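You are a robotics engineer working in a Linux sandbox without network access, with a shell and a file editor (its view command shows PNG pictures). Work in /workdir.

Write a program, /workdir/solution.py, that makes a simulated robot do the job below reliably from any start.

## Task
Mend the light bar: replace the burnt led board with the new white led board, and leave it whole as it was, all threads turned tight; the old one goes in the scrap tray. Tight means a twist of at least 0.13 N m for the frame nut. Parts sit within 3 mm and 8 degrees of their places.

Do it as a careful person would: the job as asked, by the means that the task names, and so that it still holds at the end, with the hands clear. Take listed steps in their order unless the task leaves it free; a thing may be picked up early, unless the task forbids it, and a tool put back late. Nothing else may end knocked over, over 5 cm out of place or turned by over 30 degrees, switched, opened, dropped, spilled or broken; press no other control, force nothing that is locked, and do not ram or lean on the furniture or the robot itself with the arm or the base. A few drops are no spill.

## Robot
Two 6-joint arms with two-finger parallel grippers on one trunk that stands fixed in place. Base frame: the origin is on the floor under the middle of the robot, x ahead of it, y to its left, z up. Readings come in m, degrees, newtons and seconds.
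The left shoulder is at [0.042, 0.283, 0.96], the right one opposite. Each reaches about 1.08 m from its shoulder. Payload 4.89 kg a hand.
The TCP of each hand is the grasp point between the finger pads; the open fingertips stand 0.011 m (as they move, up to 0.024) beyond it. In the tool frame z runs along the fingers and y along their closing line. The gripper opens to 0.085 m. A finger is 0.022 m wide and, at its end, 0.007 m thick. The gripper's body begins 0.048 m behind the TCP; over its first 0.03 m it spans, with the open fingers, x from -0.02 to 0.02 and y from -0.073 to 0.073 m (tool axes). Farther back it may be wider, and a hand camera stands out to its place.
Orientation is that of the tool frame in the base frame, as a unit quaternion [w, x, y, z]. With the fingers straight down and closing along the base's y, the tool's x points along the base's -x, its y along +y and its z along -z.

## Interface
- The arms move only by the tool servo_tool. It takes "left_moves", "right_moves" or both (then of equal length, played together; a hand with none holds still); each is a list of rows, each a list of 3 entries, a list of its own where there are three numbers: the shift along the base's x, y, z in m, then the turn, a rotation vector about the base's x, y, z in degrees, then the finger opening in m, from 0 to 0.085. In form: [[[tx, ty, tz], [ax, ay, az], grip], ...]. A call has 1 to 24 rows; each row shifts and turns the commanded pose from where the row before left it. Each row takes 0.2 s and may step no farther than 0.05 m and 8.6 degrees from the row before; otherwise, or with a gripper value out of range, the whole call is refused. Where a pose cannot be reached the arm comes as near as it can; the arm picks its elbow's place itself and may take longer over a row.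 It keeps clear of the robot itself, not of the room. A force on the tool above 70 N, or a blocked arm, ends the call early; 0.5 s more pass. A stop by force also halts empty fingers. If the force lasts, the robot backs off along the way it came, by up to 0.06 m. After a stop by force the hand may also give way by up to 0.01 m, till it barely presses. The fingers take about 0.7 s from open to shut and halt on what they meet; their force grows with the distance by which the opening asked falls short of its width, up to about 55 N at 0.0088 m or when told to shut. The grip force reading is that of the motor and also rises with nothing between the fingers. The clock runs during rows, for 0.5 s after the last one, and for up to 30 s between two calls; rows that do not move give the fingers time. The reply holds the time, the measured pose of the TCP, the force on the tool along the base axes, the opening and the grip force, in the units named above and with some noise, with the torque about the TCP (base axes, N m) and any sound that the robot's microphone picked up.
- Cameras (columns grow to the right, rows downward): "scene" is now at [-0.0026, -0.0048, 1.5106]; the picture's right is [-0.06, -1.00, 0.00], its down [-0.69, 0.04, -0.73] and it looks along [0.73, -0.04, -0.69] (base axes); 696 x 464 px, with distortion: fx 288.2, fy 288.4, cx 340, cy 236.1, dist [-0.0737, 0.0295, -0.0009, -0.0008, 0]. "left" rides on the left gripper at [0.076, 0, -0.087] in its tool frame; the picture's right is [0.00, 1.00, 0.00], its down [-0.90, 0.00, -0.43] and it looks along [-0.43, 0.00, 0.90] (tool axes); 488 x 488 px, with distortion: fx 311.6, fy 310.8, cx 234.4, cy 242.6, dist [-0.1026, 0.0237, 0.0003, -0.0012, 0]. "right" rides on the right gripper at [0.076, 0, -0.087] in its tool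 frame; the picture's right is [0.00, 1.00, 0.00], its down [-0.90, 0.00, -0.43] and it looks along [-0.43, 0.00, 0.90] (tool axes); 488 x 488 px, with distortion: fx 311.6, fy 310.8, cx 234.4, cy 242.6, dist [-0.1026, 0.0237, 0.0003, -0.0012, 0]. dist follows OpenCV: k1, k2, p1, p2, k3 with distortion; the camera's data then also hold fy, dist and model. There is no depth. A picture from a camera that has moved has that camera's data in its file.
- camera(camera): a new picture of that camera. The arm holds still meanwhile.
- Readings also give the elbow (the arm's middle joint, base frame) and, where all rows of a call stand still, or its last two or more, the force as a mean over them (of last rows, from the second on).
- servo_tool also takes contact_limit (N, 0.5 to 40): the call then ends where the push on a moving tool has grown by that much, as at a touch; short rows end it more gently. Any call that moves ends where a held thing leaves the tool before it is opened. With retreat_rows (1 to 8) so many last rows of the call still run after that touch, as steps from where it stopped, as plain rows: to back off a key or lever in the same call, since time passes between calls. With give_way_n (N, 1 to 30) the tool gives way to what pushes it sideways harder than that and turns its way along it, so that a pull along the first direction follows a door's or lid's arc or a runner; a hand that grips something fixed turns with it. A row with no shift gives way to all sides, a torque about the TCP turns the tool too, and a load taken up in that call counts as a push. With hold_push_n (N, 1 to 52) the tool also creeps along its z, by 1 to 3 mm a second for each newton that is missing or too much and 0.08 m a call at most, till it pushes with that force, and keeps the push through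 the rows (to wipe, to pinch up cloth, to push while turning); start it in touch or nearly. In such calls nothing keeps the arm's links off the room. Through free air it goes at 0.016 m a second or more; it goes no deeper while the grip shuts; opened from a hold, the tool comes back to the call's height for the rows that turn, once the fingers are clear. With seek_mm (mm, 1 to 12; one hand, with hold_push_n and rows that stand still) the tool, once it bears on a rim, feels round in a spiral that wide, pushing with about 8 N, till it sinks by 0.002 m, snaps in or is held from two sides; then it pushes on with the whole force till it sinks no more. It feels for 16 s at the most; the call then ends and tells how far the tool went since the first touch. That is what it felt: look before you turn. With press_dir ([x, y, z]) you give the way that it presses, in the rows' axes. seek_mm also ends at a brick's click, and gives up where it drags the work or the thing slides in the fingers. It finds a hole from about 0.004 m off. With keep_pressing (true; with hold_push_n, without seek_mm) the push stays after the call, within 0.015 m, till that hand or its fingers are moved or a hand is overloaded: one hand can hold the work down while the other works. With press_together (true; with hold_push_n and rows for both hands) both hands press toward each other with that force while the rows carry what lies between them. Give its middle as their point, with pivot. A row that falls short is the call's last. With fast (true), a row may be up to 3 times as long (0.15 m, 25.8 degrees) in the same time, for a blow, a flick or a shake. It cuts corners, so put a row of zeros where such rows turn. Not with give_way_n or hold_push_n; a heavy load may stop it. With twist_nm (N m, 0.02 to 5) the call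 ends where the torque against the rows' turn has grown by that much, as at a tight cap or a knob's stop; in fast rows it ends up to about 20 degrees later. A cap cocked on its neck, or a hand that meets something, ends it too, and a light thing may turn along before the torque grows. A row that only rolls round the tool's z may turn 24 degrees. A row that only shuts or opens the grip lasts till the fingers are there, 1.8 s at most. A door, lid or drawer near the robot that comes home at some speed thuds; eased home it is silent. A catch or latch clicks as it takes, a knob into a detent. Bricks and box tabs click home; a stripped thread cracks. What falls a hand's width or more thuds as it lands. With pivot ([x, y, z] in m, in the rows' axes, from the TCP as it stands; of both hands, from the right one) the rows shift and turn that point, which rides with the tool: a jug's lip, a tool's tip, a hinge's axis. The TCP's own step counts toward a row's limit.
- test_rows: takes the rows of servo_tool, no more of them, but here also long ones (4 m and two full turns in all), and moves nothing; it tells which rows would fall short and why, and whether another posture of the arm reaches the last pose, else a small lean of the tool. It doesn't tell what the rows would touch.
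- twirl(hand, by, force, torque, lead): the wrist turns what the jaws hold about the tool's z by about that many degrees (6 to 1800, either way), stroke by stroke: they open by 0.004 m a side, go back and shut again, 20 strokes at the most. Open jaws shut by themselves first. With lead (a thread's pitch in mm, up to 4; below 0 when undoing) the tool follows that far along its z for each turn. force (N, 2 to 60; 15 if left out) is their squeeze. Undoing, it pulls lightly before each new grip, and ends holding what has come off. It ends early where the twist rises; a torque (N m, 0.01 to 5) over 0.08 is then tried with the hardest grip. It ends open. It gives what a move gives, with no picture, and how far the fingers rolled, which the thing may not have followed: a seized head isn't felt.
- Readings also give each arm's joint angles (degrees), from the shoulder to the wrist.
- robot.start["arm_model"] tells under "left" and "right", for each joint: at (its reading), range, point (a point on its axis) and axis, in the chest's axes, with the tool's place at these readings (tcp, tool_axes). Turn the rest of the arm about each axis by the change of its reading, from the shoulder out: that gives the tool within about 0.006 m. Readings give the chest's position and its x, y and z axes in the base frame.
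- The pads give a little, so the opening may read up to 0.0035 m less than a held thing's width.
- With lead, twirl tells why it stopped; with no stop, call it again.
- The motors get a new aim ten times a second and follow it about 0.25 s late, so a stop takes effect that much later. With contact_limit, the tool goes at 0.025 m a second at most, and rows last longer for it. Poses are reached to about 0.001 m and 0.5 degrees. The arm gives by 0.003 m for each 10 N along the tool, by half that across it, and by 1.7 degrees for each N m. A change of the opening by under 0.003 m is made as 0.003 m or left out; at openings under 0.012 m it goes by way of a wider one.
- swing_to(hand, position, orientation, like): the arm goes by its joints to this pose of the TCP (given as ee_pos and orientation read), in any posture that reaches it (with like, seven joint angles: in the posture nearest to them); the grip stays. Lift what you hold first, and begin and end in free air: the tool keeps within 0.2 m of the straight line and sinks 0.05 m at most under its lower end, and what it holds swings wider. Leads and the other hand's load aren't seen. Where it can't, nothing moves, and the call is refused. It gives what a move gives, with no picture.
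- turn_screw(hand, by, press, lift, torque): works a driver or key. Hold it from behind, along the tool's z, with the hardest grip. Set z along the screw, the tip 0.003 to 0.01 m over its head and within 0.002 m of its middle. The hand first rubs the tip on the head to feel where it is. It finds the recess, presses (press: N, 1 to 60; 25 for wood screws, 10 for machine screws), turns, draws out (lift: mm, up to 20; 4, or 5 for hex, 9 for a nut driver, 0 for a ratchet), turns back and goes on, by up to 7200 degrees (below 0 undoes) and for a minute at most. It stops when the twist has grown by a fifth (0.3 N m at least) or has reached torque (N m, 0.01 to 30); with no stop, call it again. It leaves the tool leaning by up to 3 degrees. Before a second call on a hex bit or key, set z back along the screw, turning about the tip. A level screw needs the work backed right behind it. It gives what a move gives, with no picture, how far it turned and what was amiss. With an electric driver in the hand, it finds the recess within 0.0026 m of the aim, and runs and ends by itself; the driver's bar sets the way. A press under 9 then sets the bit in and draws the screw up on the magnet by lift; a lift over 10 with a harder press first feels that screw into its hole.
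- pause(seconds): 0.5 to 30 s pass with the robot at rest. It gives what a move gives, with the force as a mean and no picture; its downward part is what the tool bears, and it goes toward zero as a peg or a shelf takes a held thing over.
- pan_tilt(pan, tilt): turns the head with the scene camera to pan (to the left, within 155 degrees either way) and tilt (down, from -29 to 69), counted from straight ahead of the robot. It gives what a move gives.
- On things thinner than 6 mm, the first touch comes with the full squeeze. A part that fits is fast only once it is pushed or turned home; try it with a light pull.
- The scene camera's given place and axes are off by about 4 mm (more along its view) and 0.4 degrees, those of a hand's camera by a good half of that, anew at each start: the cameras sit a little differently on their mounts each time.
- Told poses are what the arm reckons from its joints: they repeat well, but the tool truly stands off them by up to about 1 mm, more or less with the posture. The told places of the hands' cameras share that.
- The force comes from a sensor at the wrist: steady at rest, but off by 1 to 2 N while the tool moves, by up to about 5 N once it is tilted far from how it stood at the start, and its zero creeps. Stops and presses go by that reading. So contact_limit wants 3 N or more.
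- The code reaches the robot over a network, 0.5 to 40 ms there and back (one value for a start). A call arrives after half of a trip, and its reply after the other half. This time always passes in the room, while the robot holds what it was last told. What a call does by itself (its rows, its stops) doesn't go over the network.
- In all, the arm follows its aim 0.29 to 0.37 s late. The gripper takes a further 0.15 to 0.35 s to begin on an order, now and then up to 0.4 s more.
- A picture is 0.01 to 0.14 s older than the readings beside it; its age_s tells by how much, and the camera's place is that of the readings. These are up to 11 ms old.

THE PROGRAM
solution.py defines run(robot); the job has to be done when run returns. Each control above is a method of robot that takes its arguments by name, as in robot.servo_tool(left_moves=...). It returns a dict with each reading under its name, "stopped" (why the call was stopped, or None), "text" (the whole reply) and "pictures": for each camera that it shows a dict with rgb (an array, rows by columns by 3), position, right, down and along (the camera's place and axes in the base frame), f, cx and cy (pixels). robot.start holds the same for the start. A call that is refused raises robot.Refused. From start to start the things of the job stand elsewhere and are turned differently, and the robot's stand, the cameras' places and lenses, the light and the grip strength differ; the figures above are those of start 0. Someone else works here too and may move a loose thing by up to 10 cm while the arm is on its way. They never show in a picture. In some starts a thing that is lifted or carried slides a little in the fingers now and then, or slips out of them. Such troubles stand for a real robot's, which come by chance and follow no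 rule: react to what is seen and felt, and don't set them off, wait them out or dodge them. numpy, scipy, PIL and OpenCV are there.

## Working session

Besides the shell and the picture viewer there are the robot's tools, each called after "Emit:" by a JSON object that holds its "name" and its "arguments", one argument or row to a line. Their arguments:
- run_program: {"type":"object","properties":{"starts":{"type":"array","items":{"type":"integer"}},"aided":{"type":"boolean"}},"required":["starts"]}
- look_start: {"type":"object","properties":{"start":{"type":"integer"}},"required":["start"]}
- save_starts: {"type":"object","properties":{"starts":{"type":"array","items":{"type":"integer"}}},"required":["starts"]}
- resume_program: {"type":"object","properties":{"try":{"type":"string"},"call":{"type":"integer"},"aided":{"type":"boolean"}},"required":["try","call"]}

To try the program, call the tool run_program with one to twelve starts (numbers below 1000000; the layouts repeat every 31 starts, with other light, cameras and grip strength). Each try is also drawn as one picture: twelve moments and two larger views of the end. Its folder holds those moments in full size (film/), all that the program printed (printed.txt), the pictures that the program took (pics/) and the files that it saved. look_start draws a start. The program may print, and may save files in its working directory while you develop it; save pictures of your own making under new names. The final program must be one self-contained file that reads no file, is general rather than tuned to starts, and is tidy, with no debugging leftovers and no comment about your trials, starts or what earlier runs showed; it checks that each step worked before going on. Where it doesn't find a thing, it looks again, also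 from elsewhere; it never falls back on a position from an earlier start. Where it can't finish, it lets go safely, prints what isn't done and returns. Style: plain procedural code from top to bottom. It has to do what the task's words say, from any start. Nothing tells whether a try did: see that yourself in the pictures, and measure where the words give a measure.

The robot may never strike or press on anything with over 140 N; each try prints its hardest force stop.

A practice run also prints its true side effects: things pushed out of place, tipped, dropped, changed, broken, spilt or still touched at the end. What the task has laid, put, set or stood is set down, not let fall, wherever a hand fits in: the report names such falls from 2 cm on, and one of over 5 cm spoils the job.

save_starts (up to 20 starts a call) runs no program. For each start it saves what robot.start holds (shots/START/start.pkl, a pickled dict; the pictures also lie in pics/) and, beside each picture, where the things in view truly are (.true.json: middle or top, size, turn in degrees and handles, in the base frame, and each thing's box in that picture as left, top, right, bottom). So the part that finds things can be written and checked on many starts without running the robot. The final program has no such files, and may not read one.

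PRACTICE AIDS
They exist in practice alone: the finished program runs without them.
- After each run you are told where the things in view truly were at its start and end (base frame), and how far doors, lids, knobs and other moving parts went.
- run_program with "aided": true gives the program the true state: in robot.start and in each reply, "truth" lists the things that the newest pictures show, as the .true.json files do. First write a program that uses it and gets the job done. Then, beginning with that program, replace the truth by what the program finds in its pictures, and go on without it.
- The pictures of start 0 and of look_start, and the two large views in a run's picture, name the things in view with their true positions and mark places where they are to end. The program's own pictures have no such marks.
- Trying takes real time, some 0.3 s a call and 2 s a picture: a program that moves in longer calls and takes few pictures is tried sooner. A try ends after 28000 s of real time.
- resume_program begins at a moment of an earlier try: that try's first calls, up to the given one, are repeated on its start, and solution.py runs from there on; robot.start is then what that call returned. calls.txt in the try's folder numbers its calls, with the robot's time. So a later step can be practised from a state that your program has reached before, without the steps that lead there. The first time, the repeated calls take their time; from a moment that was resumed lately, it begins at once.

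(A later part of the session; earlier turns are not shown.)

```bash
cd /workdir && cat src/c_view.py src/d_arm.py
```

```text
# ---------------------------------------------------------------- pictures

def pixels(view, points):
    q = carry(view['from_base'], points)
    return q[..., :2] / np.maximum(q[..., 2:], 0.005) * view['f'] + view['middle']


def outline(view, points):
    """The pixels of the points, and which of them lie on their hull, in turn."""
    uv = pixels(view, points)
    return uv, cv2.convexHull(uv.astype(np.float32), returnPoints=False)[:, 0]


def paint(view, shape, pose):
    """A picture that holds, for each pixel, the number of the piece seen there, or -1."""
    pieces = np.full(view['rgb'].shape[:2], -1, np.int16)
    for number, (_, points) in enumerate(shape):
        uv, hull = outline(view, carry(pose, points))
        cv2.fillConvexPoly(pieces, np.round(uv[hull] * 16).astype(np.int32), number, shift=4)
    return pieces


def materials(shape, pieces):
    return np.array([material for material, _ in shape] + [-1])[pieces]


def hiding(view, shape, pose):
    """A copy of the view in which what lies behind the shape counts as hidden."""
    return dict(view, hidden=view['hidden'] | (paint(view, shape, pose) >= 0))


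def shown_share(view, shape, pose):
    """How much of the shape lies in the clear part of the view."""
    points = carry(pose, np.vstack([points for _, points in shape]))
    low, high = points.min(axis=0), points.max(axis=0)
    lattice = np.random.default_rng(0).uniform(low, high, (200, 3))
    return 1 - ndimage.map_coordinates(view['hidden'], pixels(view, lattice).T[::-1], order=0, cval=1).mean()


def undistort(picture, pose):
    """A view: the picture without its distortion, with the camera's pose."""
    rows, columns = picture['rgb'].shape[:2]
    size = (columns + 60, rows + 60)
    f, middle = picture['f'], np.array([picture['cx'] + 30, picture['cy'] + 30])
    lens = np.array([[f, 0, picture['cx']], [0, picture.get('fy', f), picture['cy']], [0, 0, 1]])
    plain = np.array([[f, 0, middle[0]], [0, f, middle[1]], [0, 0, 1]])
    u, v = cv2.initUndistortRectifyMap(lens, np.array(picture.get('dist', [0] * 5), float), None, plain,
                                       size, cv2.CV_32FC1)
    rgb = cv2.remap(np.float32(picture['rgb']), u, v, cv2.INTER_CUBIC, borderMode=cv2.BORDER_REPLICATE)
    hidden = (u < 2) | (v < 2) | (u > columns - 3) | (v > rows - 3)
    return dict(rgb=cv2.GaussianBlur(rgb, (0, 0), 0.7).clip(1, 255), hidden=hidden, f=f, middle=middle,
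                pose=pose, from_base=inverse(pose))


# Mean and spread of each material's log brightness, log red over green and log blue over green.
COLOURS = {MAT: ((5.0, -0.21, 0.22), (0.40, 0.065, 0.075)),
           DARK: ((3.75, -0.01, 0.07), (0.42, 0.11, 0.17)),
           WHITE: ((5.35, 0.0, 0.03), (0.36, 0.05, 0.06)),
           RED: ((4.2, 1.35, 0.12), (0.60, 0.42, 0.20)),
           YELLOW: ((5.0, 0.14, -0.95), (0.45, 0.10, 0.33)),
           ORANGE: ((4.7, 0.55, -0.65), (0.45, 0.12, 0.30)),
           TAN: ((4.8, 0.15, -0.27), (0.42, 0.07, 0.11))}
MAT_COLOUR = np.array([130.0, 160.0, 200.0])


def mat_gain(view):
    """The gains that give the mat, the bluest large thing in the view, its own colour."""
    bright = view['rgb'][(view['rgb'][..., 1] > 80) & ~view['hidden']]
    if len(bright) < 500:
        return np.ones(3)
    blueness = bright[:, 2] / bright[:, 0]
    top = np.percentile(blueness, 88)
    gain = MAT_COLOUR / np.median(bright[np.abs(blueness / top - 1) < 0.12], axis=0)
    return gain if 0.7 < gain[2] / gain[0] < 1.4 else np.ones(3)


def classify(view, gain):
    """Adds to the view how likely each pixel is to show each material."""
    rgb = view['rgb'] * np.float32(gain)
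    logs = np.log(rgb + 8)
    features = np.dstack([np.log(rgb.mean(axis=2) + 8), logs[..., 0] - logs[..., 1], logs[..., 2] - logs[..., 1]])
    likely = np.array([np.exp(-0.5 * (((features - np.float32(mean)) / np.float32(spread)) ** 2).sum(axis=2))
                       for mean, spread in COLOURS.values()])
    likely /= likely.sum(axis=0) + 0.002
    view['likely'] = np.concatenate([likely, 1 - likely[[WHITE]]])
    return view


def edge_points(view, shape, pose):
    """Points of the shape on its visible edges, their outward normals in the picture and their materials."""
    pieces = paint(view, shape, pose)
    labels = materials(shape, pieces)
    labels[view['hidden']] = UNSURE
    found = [np.zeros((0, 7))]
    for number, (material, points) in enumerate(shape):
        if material in (UNSURE, ORANGE):
            continue
        uv, hull = outline(view, carry(pose, points))
        loop = np.append(hull, hull[0])
        sides = np.diff(uv[loop], axis=0)
        lengths = np.linalg.norm(sides, axis=1) + 1e-9
        ends = np.cumsum(lengths)
        along = np.arange(1.5, min(ends[-1], 4000), 3.0)
        side = np.searchsorted(ends, along)
        back = ((ends[side] - along) / lengths[side])[:, None]
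        on_edge = points[loop[side]] * back + points[loop[side + 1]] * (1 - back)
        normals = sides[side, ::-1] * [1, -1] / lengths[side, None]
        found.append(np.column_stack([on_edge, normals, np.full((len(side), 2), (material, number))]))
    found = np.vstack(found)
    uv = pixels(view, carry(pose, found[:, :3]))
    inside, outside = ((uv + step * found[:, 3:5]).T[::-1] for step in (-1.2, 1.5))
    own = ndimage.map_coordinates(np.where(view['hidden'], -1, pieces), inside, order=0, cval=-1) == found[:, 6]
    beyond = ndimage.map_coordinates(labels, outside, order=0, cval=UNSURE)
    found = found[own & (beyond != found[:, 5]) & (beyond != UNSURE)]
    return found[:, :3], found[:, 3:5], found[:, 5].astype(int)


def find_edges(view, uv, normals, material, reach):
    """How far along each normal its material ends in the picture, and how clearly (0 to 1)."""
    steps = np.arange(-reach - 2.5, reach + 2.6, 0.5)
    line = np.float32(uv[:, None] + normals[:, None] * steps[:, None])
    rgb = cv2.remap(view['rgb'], line, None, cv2.INTER_LINEAR, borderMode=cv2.BORDER_REPLICATE)
    layer = np.broadcast_to(material[:, None], line.shape[:2])
    likely = ndimage.map_coordinates(view['likely'], [layer, line[..., 1], line[..., 0]], order=1, mode='nearest')
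    slope = np.linalg.norm(rgb[:, 6:-2] - rgb[:, 2:-6], axis=2)
    before, here, after = slope[:, :-2], slope[:, 1:-1], slope[:, 2:]
    clear = (likely[:, :-10] - likely[:, 10:]).clip(0, 1) * (here >= before) * (here > after) * (here > 10)
    best = np.argmax(clear * np.sqrt(here) * np.exp(-0.7 * (steps[5:-5] / reach) ** 2), axis=1)
    before, here, after, clear = (a[np.arange(len(uv)), best] for a in (before, here, after, clear))
    return steps[5:-5][best] + 0.25 * (after - before) / np.maximum(2 * here - before - after, 1e-3), clear


def nudged(pose, change):
    """The pose moved along its own axes (mm) and turned about them (degrees)."""
    return pose @ shift(*change[:3] / 1000) @ turn(*change[3:6])


def fit(view, shape, guess, spread, reaches=(12, 8, 5, 3, 2)):
    """Lays the shape's edges on those in the picture.

    spread says how far the guess may be off (mm and degrees, in its own axes). Returns the pose and
    the share of the shape's visible edges that lie on an edge of the right material.
    """
    change, share = np.zeros(7), 0.0
    stiffness = np.diag(1 / np.append(spread, 0.3) ** 2)
    for reach in reaches:
        points, normals, material = edge_points(view, shape, nudged(guess, change))
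        if len(points) < 12:
            return guess, 0.0

        def across(c):
            return (pixels(view, carry(nudged(guess, c), points)) * normals).sum(axis=1) + c[6]

        uv = pixels(view, carry(nudged(guess, change), points))
        offsets, clear = find_edges(view, uv, normals, material, reach)
        wanted = (uv * normals).sum(axis=1) + offsets
        slopes = np.column_stack([(across(change + step) - across(change)) / 0.01 for step in 0.01 * np.eye(7)])
        for scale in np.array([0.6, 0.4, 0.3, 0.25]) * reach:
            miss = wanted - across(change)
            weights = 0.25 * clear / (1 + (miss / scale) ** 2) ** 2 / max(scale, 0.6) ** 2
            change = change + np.linalg.solve(slopes.T @ (slopes * weights[:, None]) + stiffness,
                                              slopes.T @ (weights * miss) - stiffness @ change)
        share = np.mean((clear > 0.3) & (np.abs(wanted - across(change)) < 1.3))
    return nudged(guess, change), share


def agreement(view, shape, pose):
    """How well the inside of the shape shows its materials: the mean over them, from 0 to 1."""
    labels = materials(shape, paint(view, shape, pose))
    shares = []
    for material in set(material for material, _ in shape) - {UNSURE, HOLE, ORANGE}:
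        area = cv2.erode(np.uint8((labels == material) & ~view['hidden']), np.ones((3, 3))) > 0
        if area.sum() > 8:
            shares.append(view['likely'][material][area].mean())
    return np.mean(shares) if shares else 0.0


def candidates(view, shape, height, region, headings, count=3):
    """The level poses in the region (x0, x1, y0, y1) at which the view looks most like the shape."""
    cell, half = 0.002, 75
    x, y = np.meshgrid(np.arange(*region[:2], cell), np.arange(region[3], region[2], -cell))
    level = height + np.mean(np.vstack([points for _, points in shape])[:, 2])
    uv = np.float32(pixels(view, np.dstack([x, y, np.full_like(x, level)])))
    shown = cv2.remap(np.float32(~view['hidden']), uv, None, cv2.INTER_NEAREST)
    if not shown.any():
        return []
    likely = [cv2.remap(layer, uv, None, cv2.INTER_LINEAR) * shown for layer in view['likely']]

    # The templates are painted by a camera in the same place that looks straight down.
    eye, middle = view['pose'][:3, 3], np.array([x[shown > 0].mean(), y[shown > 0].mean()])
    plan = dict(rgb=np.zeros((2 * half + 1,) * 2), from_base=inverse(shift(*eye) @ turn(180)),
                f=(eye[2] - level) / cell, middle=half + (eye[:2] - middle) * [1, -1] / cell)

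    def mean_under(layer, area):
        kernel = np.float32(area) / area.sum()
        return (cv2.filter2D(likely[layer], -1, kernel, borderType=cv2.BORDER_CONSTANT)
                / np.maximum(cv2.filter2D(shown, -1, kernel, borderType=cv2.BORDER_CONSTANT), 0.7))

    scores = []
    for angle in headings:
        labels = materials(shape, paint(plan, shape, shift(*middle, height) @ turn(z=angle)))
        seen = [m for m in range(HOLE) if (labels == m).any()]
        around = ndimage.binary_dilation(labels >= 0, iterations=5) & ~ndimage.binary_dilation(labels >= 0)
        scores.append(np.mean([mean_under(m, labels == m) for m in seen], axis=0)
                      - 0.5 * mean_under(shape[0][0], around))
    best, angles = np.max(scores, axis=0), np.array(headings)[np.argmax(scores, axis=0)]
    found = []
    while len(found) < count and best.max() > 0.15:
        at = np.unravel_index(np.argmax(best), best.shape)
        found.append(shift(x[at], y[at], height) @ turn(z=angles[at]))
        best[np.hypot(x - x[at], y - y[at]) < 0.02] = 0
    return found


# ---------------------------------------------------------------- arms

HANDS = ('left', 'right')
DOWN = turn(y=180)
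STATE = {}
ARMS = {}


def reading(hand, name):
    return np.array(STATE['reply'][f'{hand}_{name}'])


def tool(hand):
    pose = shift(*reading(hand, 'ee_pos'))
    pose[:3, :3] = Rotation.from_quat(np.roll(reading(hand, 'orientation'), -1)).as_matrix()
    return pose


def camera_pose(picture):
    pose = shift(*picture['position'])
    pose[:3, :3] = Rotation.from_matrix(np.column_stack([picture[a] for a in ('right', 'down', 'along')])).as_matrix()
    return pose


def begin(robot):
    STATE.update(robot=robot, reply=robot.start, places={}, view=None)
    for hand, side in zip(HANDS, (1, -1)):
        base = np.add(robot.start['chest position'], robot.start['arm_model'][hand]['point'][0])
        ARMS[hand] = dict(aim=tool(hand), opening=0.085, side=side, base=base, gain=None, mount=None,
                          held=None, parked=False, rest=shift(0.5, 0.45 * side, 1.05) @ DOWN)


def elbow(hand, pose):
    """How far the elbow is bent, in degrees, with the tool at this pose; below 0 if that is out of reach."""
    wrist = pose[:3, 3] - 0.242 * pose[:3, 2] - ARMS[hand]['base']
    swing = np.arctan2(wrist[1], wrist[0]) + ARMS[hand]['side'] * np.arcsin(0.1336 / np.hypot(*wrist[:2]))
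    outward, across = np.array([np.cos(swing), np.sin(swing), 0]), np.array([-np.sin(swing), np.cos(swing), 0])
    link = np.cross(across, pose[:3, 2])
    joint = wrist + 0.1 * link / np.linalg.norm(link)
    bend = ((joint @ outward) ** 2 + joint[2] ** 2 - 0.425 ** 2 - 0.392 ** 2) / (2 * 0.425 * 0.392)
    if pose[:3, 1] @ across < -0.9:
        return -90.0
    return np.degrees(np.arccos(bend)) if bend < 1 else 100 * (1 - bend)


def easiest(options):
    """Of the options (hand, tool poses, result), best first, the first that its hand reaches with ease."""
    bends = [min(elbow(hand, pose) for pose in poses) for hand, poses, _ in options]
    hand, _, result = options[np.argmax(np.minimum(bends, 24))]
    if max(bends) < 4:
        raise RuntimeError('it is out of reach')
    return hand, result


def servo(hand, poses, openings=None, **options):
    """Takes the hand through the poses, a row each. Returns why it was stopped, or None."""
    arm = ARMS[hand]
    openings = openings or [arm['opening']] * len(poses)
    for first in range(0, len(poses), 24):
        rows = []
        for pose, opening in zip(poses[first:first + 24], openings[first:first + 24]):
            step = np.round(pose[:3, 3] - arm['aim'][:3, 3], 4)
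            spin = np.round(turn_between(arm['aim'], pose), 1)
            arm['aim'][:3] = np.column_stack([turn(*spin)[:3, :3] @ arm['aim'][:3, :3], arm['aim'][:3, 3] + step])
            arm['opening'] = float(opening)
            rows.append([step.tolist(), spin.tolist(), arm['opening']])
        STATE['reply'] = STATE['robot'].servo_tool(**{f'{hand}_moves': rows}, **options)
        stopped = STATE['reply']['stopped']
        dev_servo(hand, rows, options)  #D
        if stopped:
            arm['aim'] = tool(hand)
            return stopped
    return None


def line(start, end, step=0.04):
    """Poses from start to end, the last step short so that the arm arrives exactly."""
    spin, length = turn_between(start, end), gap(start, end)
    count = int(max(1, np.ceil(length / step), np.ceil(np.linalg.norm(spin) / 8)))
    parts = np.arange(1, count + 1) / count
    if length / count > 0.005:
        parts = np.append(parts * (1 - 0.003 / length), 1)
    poses = [turn(*spin * part) @ start for part in parts]
    for pose, part in zip(poses, parts):
        pose[:3, 3] = start[:3, 3] + (end[:3, 3] - start[:3, 3]) * part
    return poses


def move(hand, *stations, step=0.04, **options):
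    poses = [ARMS[hand]['aim']]
    for station in stations:
        poses += line(poses[-1], station, step)
    return servo(hand, poses[1:], **options)


def set_opening(hand, opening):
    servo(hand, [ARMS[hand]['aim'].copy()], [opening])
    return reading(hand, 'opening')


def raised(pose, height):
    return shift(z=height) @ pose


def at_least(pose, z):
    return raised(pose, max(z - pose[2, 3], 0))


def rise(hand, height):
    return move(hand, raised(ARMS[hand]['aim'], height), step=0.01)


def travel(hand, target, opening=None):
    """Takes the hand up, over and down to the target, with the other hand out of the way."""
    arm = ARMS[hand]
    for other in HANDS:
        if other != hand and target is not arm['rest']:
            park(other)
    arm['parked'] = False
    arm['opening'] = opening or arm['opening']
    clear = STATE.get('mat', WORK_HEIGHT) + 0.085
    stations = [at_least(arm['aim'], clear), at_least(target, clear), target]
    for _ in range(3):
        stopped = move(hand, *stations)
        if not stopped:
            return
        stations[0] = raised(arm['aim'], 0.02)
    raise RuntimeError(f'the {hand} arm was stopped: {stopped}')


def park(hand):
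    if not ARMS[hand]['parked']:
        travel(hand, ARMS[hand]['rest'])
        ARMS[hand]['parked'] = True


def look(hand):
    """A view from the hand's camera."""
    arm = ARMS[hand]
    STATE['reply'] = STATE['robot'].pause(seconds=0.5)
    shot = STATE['robot'].camera(camera=hand)
    dev_shot(hand, shot)  #D
    picture = shot['pictures'][hand]
    view = undistort(picture, camera_pose(picture) if arm['mount'] is None else tool(hand) @ arm['mount'])
    view['frame'] = view['hidden']
    view = hiding(view, gripper(reading(hand, 'opening')), tool(hand))
    STATE['view'] = classify(view, mat_gain(view) if arm['gain'] is None else arm['gain'])
    return view


def look_over(x, y, height=0.22):
    """A view down on this place, from the hand that holds something or else gets there most easily."""
    hands = [hand for hand in HANDS if ARMS[hand]['held']] or sorted(HANDS, key=lambda hand: -y * ARMS[hand]['side'])
    poses = [shift(x - 0.04, y, STATE.get('mat', WORK_HEIGHT)) @ turn(y=-lean) @ shift(z=height) @ DOWN
             for lean in (0, 8, 16, 24, 32)]
    hand, pose = easiest([(hand, [pose], pose) for pose in poses for hand in hands])
    travel(hand, pose, None if ARMS[hand]['held'] else 0.085)
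    return look(hand)


def calibrate(hand):
    """Finds where the camera truly sits on the hand, from the open fingers seen against the mat."""
    arm, bar = ARMS[hand], STATE['bar']
    for along, out in ((0.24, 0.115), (0.17, 0.14), (0.3, 0.14), (0.0, 0.16)):
        place = carry(bar, [along * arm['side'], out, 0.11])
        travel(hand, shift(*place) @ turn(y=8) @ DOWN, 0.085)
        view = look(hand)
        seen, share = fit(dict(view, hidden=view['frame']), pads(reading(hand, 'opening')), tool(hand),
                          (4, 4, 4, 0.01, 0.01, 0.01), (20, 14, 8, 5, 3, 2))
        dev('calibrate', hand, share, dev_diff(seen, tool(hand)), mat_gain(view))  #D
        if share > 0.75:
            arm.update(mount=inverse(seen) @ view['pose'], gain=mat_gain(view))
            return
    raise RuntimeError(f'the {hand} camera does not show its fingers clearly')
```

```bash
cd /workdir && cat src/e_task.py src/z_dev.py
```

```text
# ---------------------------------------------------------------- finding things

WORK_HEIGHT = 0.76
CARRY_HEIGHT = 0.047

# width: between the pads; open, shut: the openings asked; tips: the fingertips' height over the part's
# underside; across: the turn of the hand against the part; under, whole: the bar without and with it.
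PARTS = {
    'nut': dict(shape=NUT, width=0.0203, open=0.032, shut=0.014, tips=0.0125, across=0),
    'frame': dict(shape=FRAME, width=0.056, open=0.072, shut=0.051, tips=0.002, across=180,
                  seat=FRAME_SEAT, under=BAR_WITH_DIFFUSER, whole=BAR_WITH_FRAME),
    'diffuser': dict(shape=DIFFUSER, width=0.038, open=0.056, shut=0.033, tips=0.006, across=180,
                     seat=DIFFUSER_SEAT, under=BAR_WITH_NEW, whole=BAR_WITH_DIFFUSER),
    'burnt board': dict(shape=OLD_BOARD, width=0.018, open=0.03, shut=0.0125, tips=0.0045, across=-90,
                        seat=BOARD_SEAT, under=EMPTY_BAR, whole=BAR_WITH_OLD),
    'white board': dict(shape=NEW_BOARD, width=0.018, open=0.03, shut=0.0125, tips=0.0045, across=-90,
                        seat=BOARD_SEAT, under=EMPTY_BAR, whole=BAR_WITH_NEW),
    'tray': dict(shape=TRAY),
}
PARTS['left nut'] = PARTS['right nut'] = PARTS.pop('nut')
NUTS = ('left nut', 'right nut')

APRON = [(MAT, box((-130, 130), (-50, 120), [0]))]
LEAFLET = [(UNSURE, np.vstack([box((-215, 215), [-62], [0]), box((-215, 215), [-215], [260])]))]
LEVEL = (3, 3, 1, 0.1, 0.1, 2)
LYING = (6, 6, 6, 8, 5, 5)


def level(pose, angle=None):
    return shift(*pose[:3, 3]) @ turn(z=heading(pose) if angle is None else angle)


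def bar_in(view, region):
    """The whole bar's pose in a hand's view, or None."""
    for guess in candidates(view, WHOLE_BAR[len(JIG):], WORK_HEIGHT, region, range(74, 107, 8)):
        pose, share = fit(view, WHOLE_BAR, guess, (8, 8, 15, 0.1, 0.1, 5), (16, 12, 8, 5, 3, 2))
        dev('bar', share, pose)  #D
        if share > 0.55:
            return level(pose)
    return None


def find_bar():
    """Spots the bar from the head, or failing that sweeps the table, and measures it from a hand."""
    picture = STATE['robot'].camera(camera='scene')['pictures']['scene']
    view = undistort(picture, camera_pose(picture))
    table = [(UNSURE, box((600, 1050), (-450, 600), [1000 * WORK_HEIGHT]))]
    classify(view, mat_gain(dict(view, hidden=paint(view, table, np.eye(4)) < 0)))
    spotted = candidates(view, APRON + WHOLE_BAR[len(JIG):], WORK_HEIGHT, (0.55, 1.1, -0.4, 0.5), (82, 90, 98))
    sweep = [(x, y) for x in (0.8, 0.65, 0.95) for y in (0.1, -0.15, 0.35)]
    for x, y in [pose[:2, 3] for pose in spotted] + sweep:
        pose = bar_in(look_over(x - 0.04, y), (x - 0.2, x + 0.12, y - 0.25, y + 0.25))
        if pose is not None:
            STATE.update(bar=pose, mat=pose[2, 3])
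            return
    raise RuntimeError('the light bar was not found')


def measure_bar(view, shape):
    """Follows the bar as it shifts in its holder. Tells whether it looks like the shape."""
    pose, share = fit(view, shape, STATE['bar'], (1.5, 1.5, 1, 0.1, 0.1, 0.7), (6, 4, 3, 2))
    dev('measure bar', share, agreement(view, shape, pose), dev_truth('bar', pose))  #D
    if share > 0.5:
        STATE['bar'] = level(pose)
    return share > 0.5


def sight(view, name, guess, spread=LYING):
    """The part's pose in the view, near the guess, or None."""
    shape = PARTS[name]['shape']
    if 'board' in name and guess[2, 3] < STATE['bar'][2, 3] + 0.018:
        view = hiding(view, RIM, STATE['bar'])
    pose, share = fit(view, shape, guess, spread, (16, 12, 8, 5, 3, 2))
    match, shown = agreement(view, shape, pose), shown_share(view, shape, pose)
    dev('sight', name, share, match, shown, dev_truth(name, pose))  #D
    return pose if share > 0.5 and match > 0.5 and shown > 0.3 else None


def spot(view, name):
    """The part's pose anywhere in the view, or None."""
    x, y = STATE['bar'][:2, 3]
    headings = [0] if name in NUTS else range(0, 180, 8)
    found = candidates(hiding(view, LEAFLET, STATE['bar']), PARTS[name]['shape'], STATE['mat'],
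                       (x - 0.24, x + 0.2, y - 0.55, y + 0.55), headings)
    for guess in found:
        if name in NUTS and any(gap(guess, STATE['places'][nut]) < 0.015 for nut in NUTS if nut != name):
            continue
        pose = sight(view, name, guess)
        if pose is not None:
            return pose
    return None


def search(name):
    """Looks for the part in the last view and then along the mat, nearest its last place first."""
    dev('search', name)  #D
    last = STATE['places'].get(name, STATE['bar'] @ shift(-0.25))
    pose = spot(STATE['view'], name)
    stations = [sorted((carry(STATE['bar'], [along, out, 0]) for along in alongs),
                       key=lambda place: np.linalg.norm(place - last[:3, 3]))
                for out, alongs in ((0.05, (-0.25, 0, 0.25)), (-0.01, (-0.38, -0.12, 0.12, 0.38)))]
    for place in stations[0] + stations[1]:
        if pose is None:
            pose = spot(look_over(*place[:2]), name)
    if pose is None:
        raise RuntimeError(f'the {name} was not found')
    STATE['places'][name] = pose
    return pose


def free_place(name, near):
    """A bare place on the mat where the part can be laid down."""
    if name in NUTS:
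        room = box((-28, 28), (-22, 22), (0, 8))
        offers = [(along, out) for along in np.arange(-0.13, 0.3, 0.043) for out in (0.068, 0.11)]
    else:
        room = box((-105, 105), (-42, 42), (0, 8))
        offers = [(along, out) for along in (0.24, 0.12, 0, -0.12) for out in (-0.005, 0.045, 0.095)]
    places = sorted((STATE['bar'] @ shift(along, out) for along, out in offers), key=lambda place: gap(place, near))
    view, scores = STATE['view'], []
    for place in places:
        if min(np.abs(carry(inverse(STATE['bar']) @ place, room)[:, :2]).min(axis=0) - (0.108, 0.036)) > 0:
            pass
        if shown_share(view, [(MAT, room)], place) < 0.85:
            view = look_over(*place[:2, 3])
        scores.append(agreement(view, [(MAT, room)], place))
        dev('free', name, place, scores[-1])  #D
        if scores[-1] > 0.95:
            break
    if max(scores) < 0.8:
        raise RuntimeError(f'there is no room to lay the {name} down')
    return places[np.argmax(scores)]


# ---------------------------------------------------------------- handling parts

def grasp(name, lean):
    """The tool's pose in the part's frame, leaning about its closing line."""
    part = PARTS[name]
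    height = part['tips'] + 0.004 + 0.008 * abs(np.sin(np.radians(lean)))
    return (shift(z=height) @ turn(z=part['across']) @ turn(y=-lean) @ DOWN
            @ shift(z=0.004 - tip_length(part['width'])))


def facing(hand, pose, more=0):
    """The upright pose at this place whose x points away from the hand's shoulder, turned by some more."""
    away = pose[:3, 3] - ARMS[hand]['base']
    return level(pose, np.degrees(np.arctan2(away[1], away[0])) + more)


def choose_grasp(name, pose, goal):
    """The hand and grasp that serve at the part's pose and at its goal, and that pose, turned to suit."""
    options = []
    for hand in sorted(HANDS, key=lambda hand: ARMS[hand]['parked']):
        if name in NUTS:
            ends = [facing(hand, place, more) for place in (pose, goal) for more in (-45, 45)]
            choices = [(lean, facing(hand, pose), ends) for lean in (0, 4, 7, 10, 13, 16)]
        else:
            choices = [(lean, pose @ turn(z=flip), [pose @ turn(z=flip), goal])
                       for lean in range(-25, 26, 5) for flip in (0, 180)]
        for lean, turned, places in choices:
            grip = grasp(name, lean)
            poses = [raised(place @ grip, height) for place in places for height in (0, 0.045)]
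            slant = max(180 - tilt(each) for each in poses)
            cost = slant + np.linalg.norm(turn_between(poses[0], poses[-1])) / 20 + 3 * ARMS[hand]['parked']
            options.append((cost, (hand, poses, (grip, turned))))
    hand, (grip, turned) = easiest([option for _, option in sorted(options, key=lambda option: option[0])])
    dev('grasp', name, hand, 180 - tilt(grip), elbow(hand, turned @ grip), elbow(hand, goal @ grip))  #D
    return hand, grip, turned


def holding(hand):
    name = ARMS[hand]['held']
    return name is not None and abs(reading(hand, 'opening') - PARTS[name]['width']) < 0.003


def lowest(name, pose):
    return min(carry(pose, points)[:, 2].min() for _, points in PARTS[name]['shape'])


def reach_for(name, goal):
    """Brings an open hand round the part. Returns the hand, or None if it has to be tried again."""
    part, places = PARTS[name], STATE['places']
    hand, grip, pose = choose_grasp(name, places[name] if name in places else search(name), goal)
    travel(hand, raised(pose @ grip, 0.045), part['open'])
    seen = sight(look(hand), name, pose, (3, 3, 2, 0.1, 0.1, 0.1) if name in NUTS else LYING)
    if seen is None:
        search(name)
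        return None
    places[name] = seen
    if gap(seen, pose) > 0.008 or np.linalg.norm(turn_between(seen, pose)) > 6:
        return None
    ARMS[hand]['grip'] = grip
    move(hand, raised(seen @ grip, 0.025))
    if move(hand, seen @ grip, step=0.004, contact_limit=5):
        rise(hand, 0.03)
        return None
    return hand


def lift(hand, name):
    """Shuts the fingers on the part and raises it to carrying height. Tells whether it is still held."""
    arm = ARMS[hand]
    arm['held'] = name
    set_opening(hand, PARTS[name]['shut'])
    if holding(hand):
        height = STATE['mat'] + CARRY_HEIGHT - lowest(name, arm['aim'] @ inverse(arm['grip']))
        stopped = move(hand, raised(arm['aim'], max(height, 0.01)), step=0.004, contact_limit=8)
        if holding(hand) and not stopped:
            return True
        if holding(hand):
            move(hand, STATE['places'][name] @ arm['grip'], step=0.004, contact_limit=5)
    release(hand)
    return False


def release(hand):
    """Opens the fingers and draws the hand up."""
    arm = ARMS[hand]
    STATE['places'][arm['held']] = tool(hand) @ inverse(arm['grip'])
    set_opening(hand, PARTS[arm['held']]['open'])
    arm['held'] = None
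    rise(hand, 0.045)


def bring(hand, pose):
    """Carries the held part to this pose. Tells whether it is still held."""
    move(hand, pose @ ARMS[hand]['grip'], step=0.02)
    return holding(hand)


def check_grip(hand):
    """Sees how the part sits in the fingers. Returns the view, or None if the part is not seen there."""
    arm = ARMS[hand]
    name, view = arm['held'], look(hand)
    spread = {0: (2, 0.3, 2, 0.3, 3, 0.1), 180: (4, 0.3, 3, 0.3, 5, 0.3), -90: (0.3, 3, 3, 8, 0.3, 0.3)}
    seen = sight(view, name, tool(hand) @ inverse(arm['grip']), spread[PARTS[name]['across']])
    if seen is None or not holding(hand):
        return None
    dev('   slid', dev_diff(seen, tool(hand) @ inverse(arm['grip'])))  #D
    arm['grip'] = inverse(seen) @ tool(hand)
    return hiding(view, PARTS[name]['shape'], seen)


def lower(hand, pose, slow=0.01):
    """Lowers the held part until it bears. Returns how far it then is above the pose."""
    target = pose @ ARMS[hand]['grip']
    move(hand, raised(target, slow), step=0.01)
    for _ in range(2):
        move(hand, raised(target, -0.003), step=0.002, contact_limit=3.5)
        height = tool(hand)[2, 3] - target[2, 3]
        if height < 0.0015:
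            break
    dev('lowered', height * 1000, dev_diff(tool(hand), target))  #D
    return height


def over(pose):
    return raised(pose, STATE['mat'] + CARRY_HEIGHT - pose[2, 3])


def lay_down(hand, place):
    """Sets the held part down at the place and sees where it lies. Tells whether that went well."""
    name = ARMS[hand]['held']
    place = facing(hand, place) if name in NUTS else place
    if bring(hand, over(place)):
        check_grip(hand)
        if holding(hand):
            lower(hand, place)
    release(hand)
    seen = sight(look(hand), name, place)
    STATE['places'][name] = place if seen is None else seen
    return seen is not None and gap(seen, place) < 0.01


# ---------------------------------------------------------------- the steps of the job

def lay_aside(name):
    """Takes the part off the bar and lays it on the mat."""
    if 'seat' in PARTS[name]:
        STATE['places'][name] = STATE['bar'] @ PARTS[name]['seat']
    place = free_place(name, STATE['bar'] @ shift(0.3, 0.1))
    for _ in range(8):
        hand = reach_for(name, place)
        if hand and lift(hand, name) and lay_down(hand, place):
            return
    raise RuntimeError(f'the {name} could not be laid aside')


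def tray_floor():
    tray = STATE['places']['tray']
    return raised(level(tray, heading(tray) % 180), 0.004)


def scrap_burnt_board():
    name = 'burnt board'
    STATE['places'][name] = STATE['bar'] @ BOARD_SEAT
    search('tray')
    for _ in range(8):
        hand = reach_for(name, tray_floor())
        if not (hand and lift(hand, name)):
            continue
        while bring(hand, over(tray_floor())):
            view = check_grip(hand) or STATE['view']
            seen = sight(view, 'tray', STATE['places']['tray'], LEVEL)
            if seen is not None:
                STATE['places']['tray'] = seen
                lower(hand, tray_floor(), 0.025)
                break
            search('tray')
        release(hand)
        seen = sight(look(hand), name, tray_floor())
        if seen is not None and gap(seen, tray_floor()) < 0.015:
            return
    raise RuntimeError('the burnt board could not be put in the tray')


def seated(name, pose):
    """Whether the part at this pose lies on its seat in the bar."""
    off = inverse(STATE['bar'] @ PARTS[name]['seat']) @ pose
    ends = carry(off, [(-0.08, 0, 0), (0.08, 0, 0)])
    dev('   seated?', name, ends[:, 1:].ravel() * 1000, off[0, 3] * 1000, tilt(off))  #D
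    return np.abs(ends[:, 1:]).max() < 0.0028 and abs(off[0, 3]) < 0.003 and tilt(off) < 4


def put_on(name):
    """Takes the part up and seats it on the pins or studs of the bar."""
    part = PARTS[name]
    beside = shift(y=0.075) if part['across'] == 180 else np.eye(4)
    for _ in range(8):
        hand = reach_for(name, STATE['bar'] @ part['seat'])
        if not (hand and lift(hand, name)):
            continue
        for _ in range(4):
            view = bring(hand, over(STATE['bar'] @ beside)) and check_grip(hand)
            if not view:
                break
            measure_bar(view, part['under'])
            seat = STATE['bar'] @ part['seat']
            if not (bring(hand, over(seat)) and check_grip(hand)):
                break
            lower(hand, seat, 0.02)
            if not check_grip(hand) or seated(name, tool(hand) @ inverse(ARMS[hand]['grip'])):
                break
            move(hand, over(seat) @ ARMS[hand]['grip'], step=0.005)
        release(hand)
        view = look(hand)
        seen = sight(view, name, STATE['bar'] @ part['seat'], (2, 2, 2, 2, 2, 1))
        if seen is not None and seated(name, seen) and measure_bar(view, part['whole']):
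            return
    raise RuntimeError(f'the {name} could not be seated')


def stroke(hand, nut, start, end, shut, **options):
    """Opens, swings round the nut's axis to the start angle, grips and turns to the end angle."""
    arm, opening = ARMS[hand], 0.029
    now = heading(inverse(facing(hand, nut)) @ arm['aim'] @ inverse(arm['grip']))

    def arc(a, b, step):
        angles = np.linspace(a, b, int(np.ceil(abs(b - a) / step)) + 1)[1:]
        return [facing(hand, nut, angle) @ arm['grip'] for angle in angles]

    back = [arm['aim'].copy()] + arc(now, start, 8.3)
    forth = [back[-1]] + arc(start, end, options.pop('step', 8.3))
    return servo(hand, back + forth, [opening] * len(back) + [shut] * len(forth), **options)


def unscrew(name):
    """Runs the nut off its stud and stands it on the mat."""
    seat = STATE['bar'] @ NUT_SEATS[NUTS.index(name)]
    place = free_place(name, seat)
    hand = next(filter(None, (reach_for(name, place) for _ in range(4))), None)
    if not hand:
        raise RuntimeError(f'the {name} could not be gripped')
    nut = STATE['places'][name]
    for count in range(26):
        stroke(hand, raised(nut, min(0.0002 * count, 0.004)), -45, 45, 0.0125 if count < 2 else 0.015)
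    if not (lift(hand, name) and lay_down(hand, place)):
        raise RuntimeError(f'the {name} was lost')


def twist(hand):
    STATE['reply'] = STATE['robot'].pause(seconds=0.5)
    return reading(hand, 'wrist_torque')[2]


def screw_on(name):
    """Starts the nut on its stud, runs it down and tightens it."""
    for _ in range(8):
        seat = STATE['bar'] @ NUT_SEATS[NUTS.index(name)]
        hand = reach_for(name, seat)
        if hand and lift(hand, name):
            break
    view = bring(hand, over(facing(hand, seat))) and check_grip(hand)
    measure_bar(view, BAR_WITH_FRAME)
    nut = raised(STATE['bar'] @ NUT_SEATS[NUTS.index(name)], 0.004)
    lower(hand, facing(hand, nut, 45), 0.006)
    for count in range(34):
        stopped = stroke(hand, raised(nut, -min(0.0002 * count, 0.004)), 45, -45, 0.015, twist_nm=0.08)
        if stopped:
            break
    dev('strokes', count)  #D
    nut = raised(nut, -0.004)
    for _ in range(3):
        stroke(hand, nut, 30, -30, 0.0125, step=2, twist_nm=0.22)
        held = np.mean([twist(hand) for _ in range(3)])
        set_opening(hand, 0.029)
        free = np.mean([twist(hand) for _ in range(3)])
        dev('twist', held, free)  #D
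        if abs(held - free) > 0.19:
            break
    ARMS[hand]['held'] = name
    release(hand)
    sight(look(hand), name, facing(hand, nut), (3, 3, 2, 0.1, 0.1, 0.1))


def run(robot):
    begin(robot)
    try:
        for hand in HANDS:
            park(hand)
        find_bar()
        for hand in reversed(HANDS):
            calibrate(hand)
        measure_bar(look_over(*STATE['bar'][:2, 3], 0.12), WHOLE_BAR)
        STATE['mat'] = STATE['bar'][2, 3]
        for name, seat in zip(NUTS, NUT_SEATS):
            STATE['places'][name] = STATE['bar'] @ seat
        for name in NUTS:
            unscrew(name)
        lay_aside('frame')
        lay_aside('diffuser')
        scrap_burnt_board()
        put_on('white board')
        put_on('diffuser')
        put_on('frame')
        for name in NUTS:
            screw_on(name)
        print('done')
    except RuntimeError as problem:
        print(f'Not done: {problem}.')
    for hand in HANDS:
        park(hand)


import pickle
DEV = dict(log=[], truth={}, n=0)
def _f(a):
    if isinstance(a, np.ndarray) and a.shape == (4, 4): return f"[{a[0,3]:.4f} {a[1,3]:.4f} {a[2,3]:.4f} h{heading(a):.1f} t{tilt(a):.1f}]"
    if isinstance(a, np.ndarray): return '[' + ' '.join(f'{x:.2f}' for x in a.ravel()) + ']'
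    if isinstance(a, (float, np.floating)): return f'{a:.2f}'
    return str(a)
def dev(*a):
    DEV['log'].append(f"#{DEV['n']} {STATE['reply'].get('time_s')} " + ' '.join(_f(x) for x in a))
def dev_diff(T, T0):
    D = inverse(T0) @ T
    return np.r_[D[:3, 3] * 1000, Rotation.from_matrix(D[:3, :3]).as_rotvec(degrees=True)]
def dev_servo(hand, rows, options):
    r = STATE['reply']; e = (tool(hand)[:3, 3] - ARMS[hand]['aim'][:3, 3]) * 1000
    snd = [l for l in r['text'].split('\n') if 'sound' in l.lower() or 'heard' in l.lower() or 'microph' in l.lower()]
    dev('      .', hand[0], len(rows), options or '', tool(hand)[:3, 3] * 1000, 'e', e if not r['stopped'] else '', 'op', r[hand + '_opening'] * 1000, 'F', reading(hand, 'wrist_force'), 'Tz', r[hand + '_wrist_torque'][2], 'el', r[hand + '_joint angles'][3], ('STOP ' + r['stopped'][:110]) if r['stopped'] else '', snd or '')
def dev_shot(hand, shot):
    DEV['truth'] = shot.get('truth') or []
    DEV.setdefault('shots', {})[DEV['n']] = dict(hand=hand, tool=tool(hand), opening=float(reading(hand, 'opening')), mount=ARMS[hand]['mount'], gain=ARMS[hand]['gain'], truth=DEV['truth'], bar=STATE.get('bar'), held=ARMS[hand]['held'], grip=ARMS[hand].get('grip'), places=dict(STATE['places']))
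def dev_truth(name, pose):
    key = {'bar': 'housing', 'left nut': 'nut', 'right nut': 'nut', 'tray': 'scrap tray', 'burnt board': 'burnt', 'white board': 'white led', 'frame': 'clamp frame'}.get(name, name)
    best = None
    for t in DEV['truth'] or []:
        if key in t['name'] and 'centre' in t:
            h = {'nut': .021, 'housing': .038, 'scrap tray': .026, 'clamp frame': .01, 'diffuser': .022}.get(key, .013)
            e = (carry(pose, [0, 0, h / 2]) - t['centre']) * 1000
            if best is None or np.linalg.norm(e) < best[0]: best = (np.linalg.norm(e), f"err {_f(e)} dyaw {(heading(pose)-t['yaw']+90)%180-90:.1f} tilt {t['tilt']}")
    return _f(pose) + ' ' + (best[1] if best else '')
class Counter:
    def __init__(s, r): s.r = r; s.start = r.start; s.Refused = r.Refused
    def __getattr__(s, k):
        f = getattr(s.r, k)
        def g(**kw):
            DEV['n'] += 1
            return f(**kw)
        return g
_run = run
def run(robot):
    import traceback
    try: _run(Counter(robot))
    except Exception: print(traceback.format_exc()[-600:])
    open('log.txt', 'w').write('\n'.join(DEV['log']) + '\n')
    pickle.dump(DEV.get('shots'), open('shots.pkl', 'wb'))
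```

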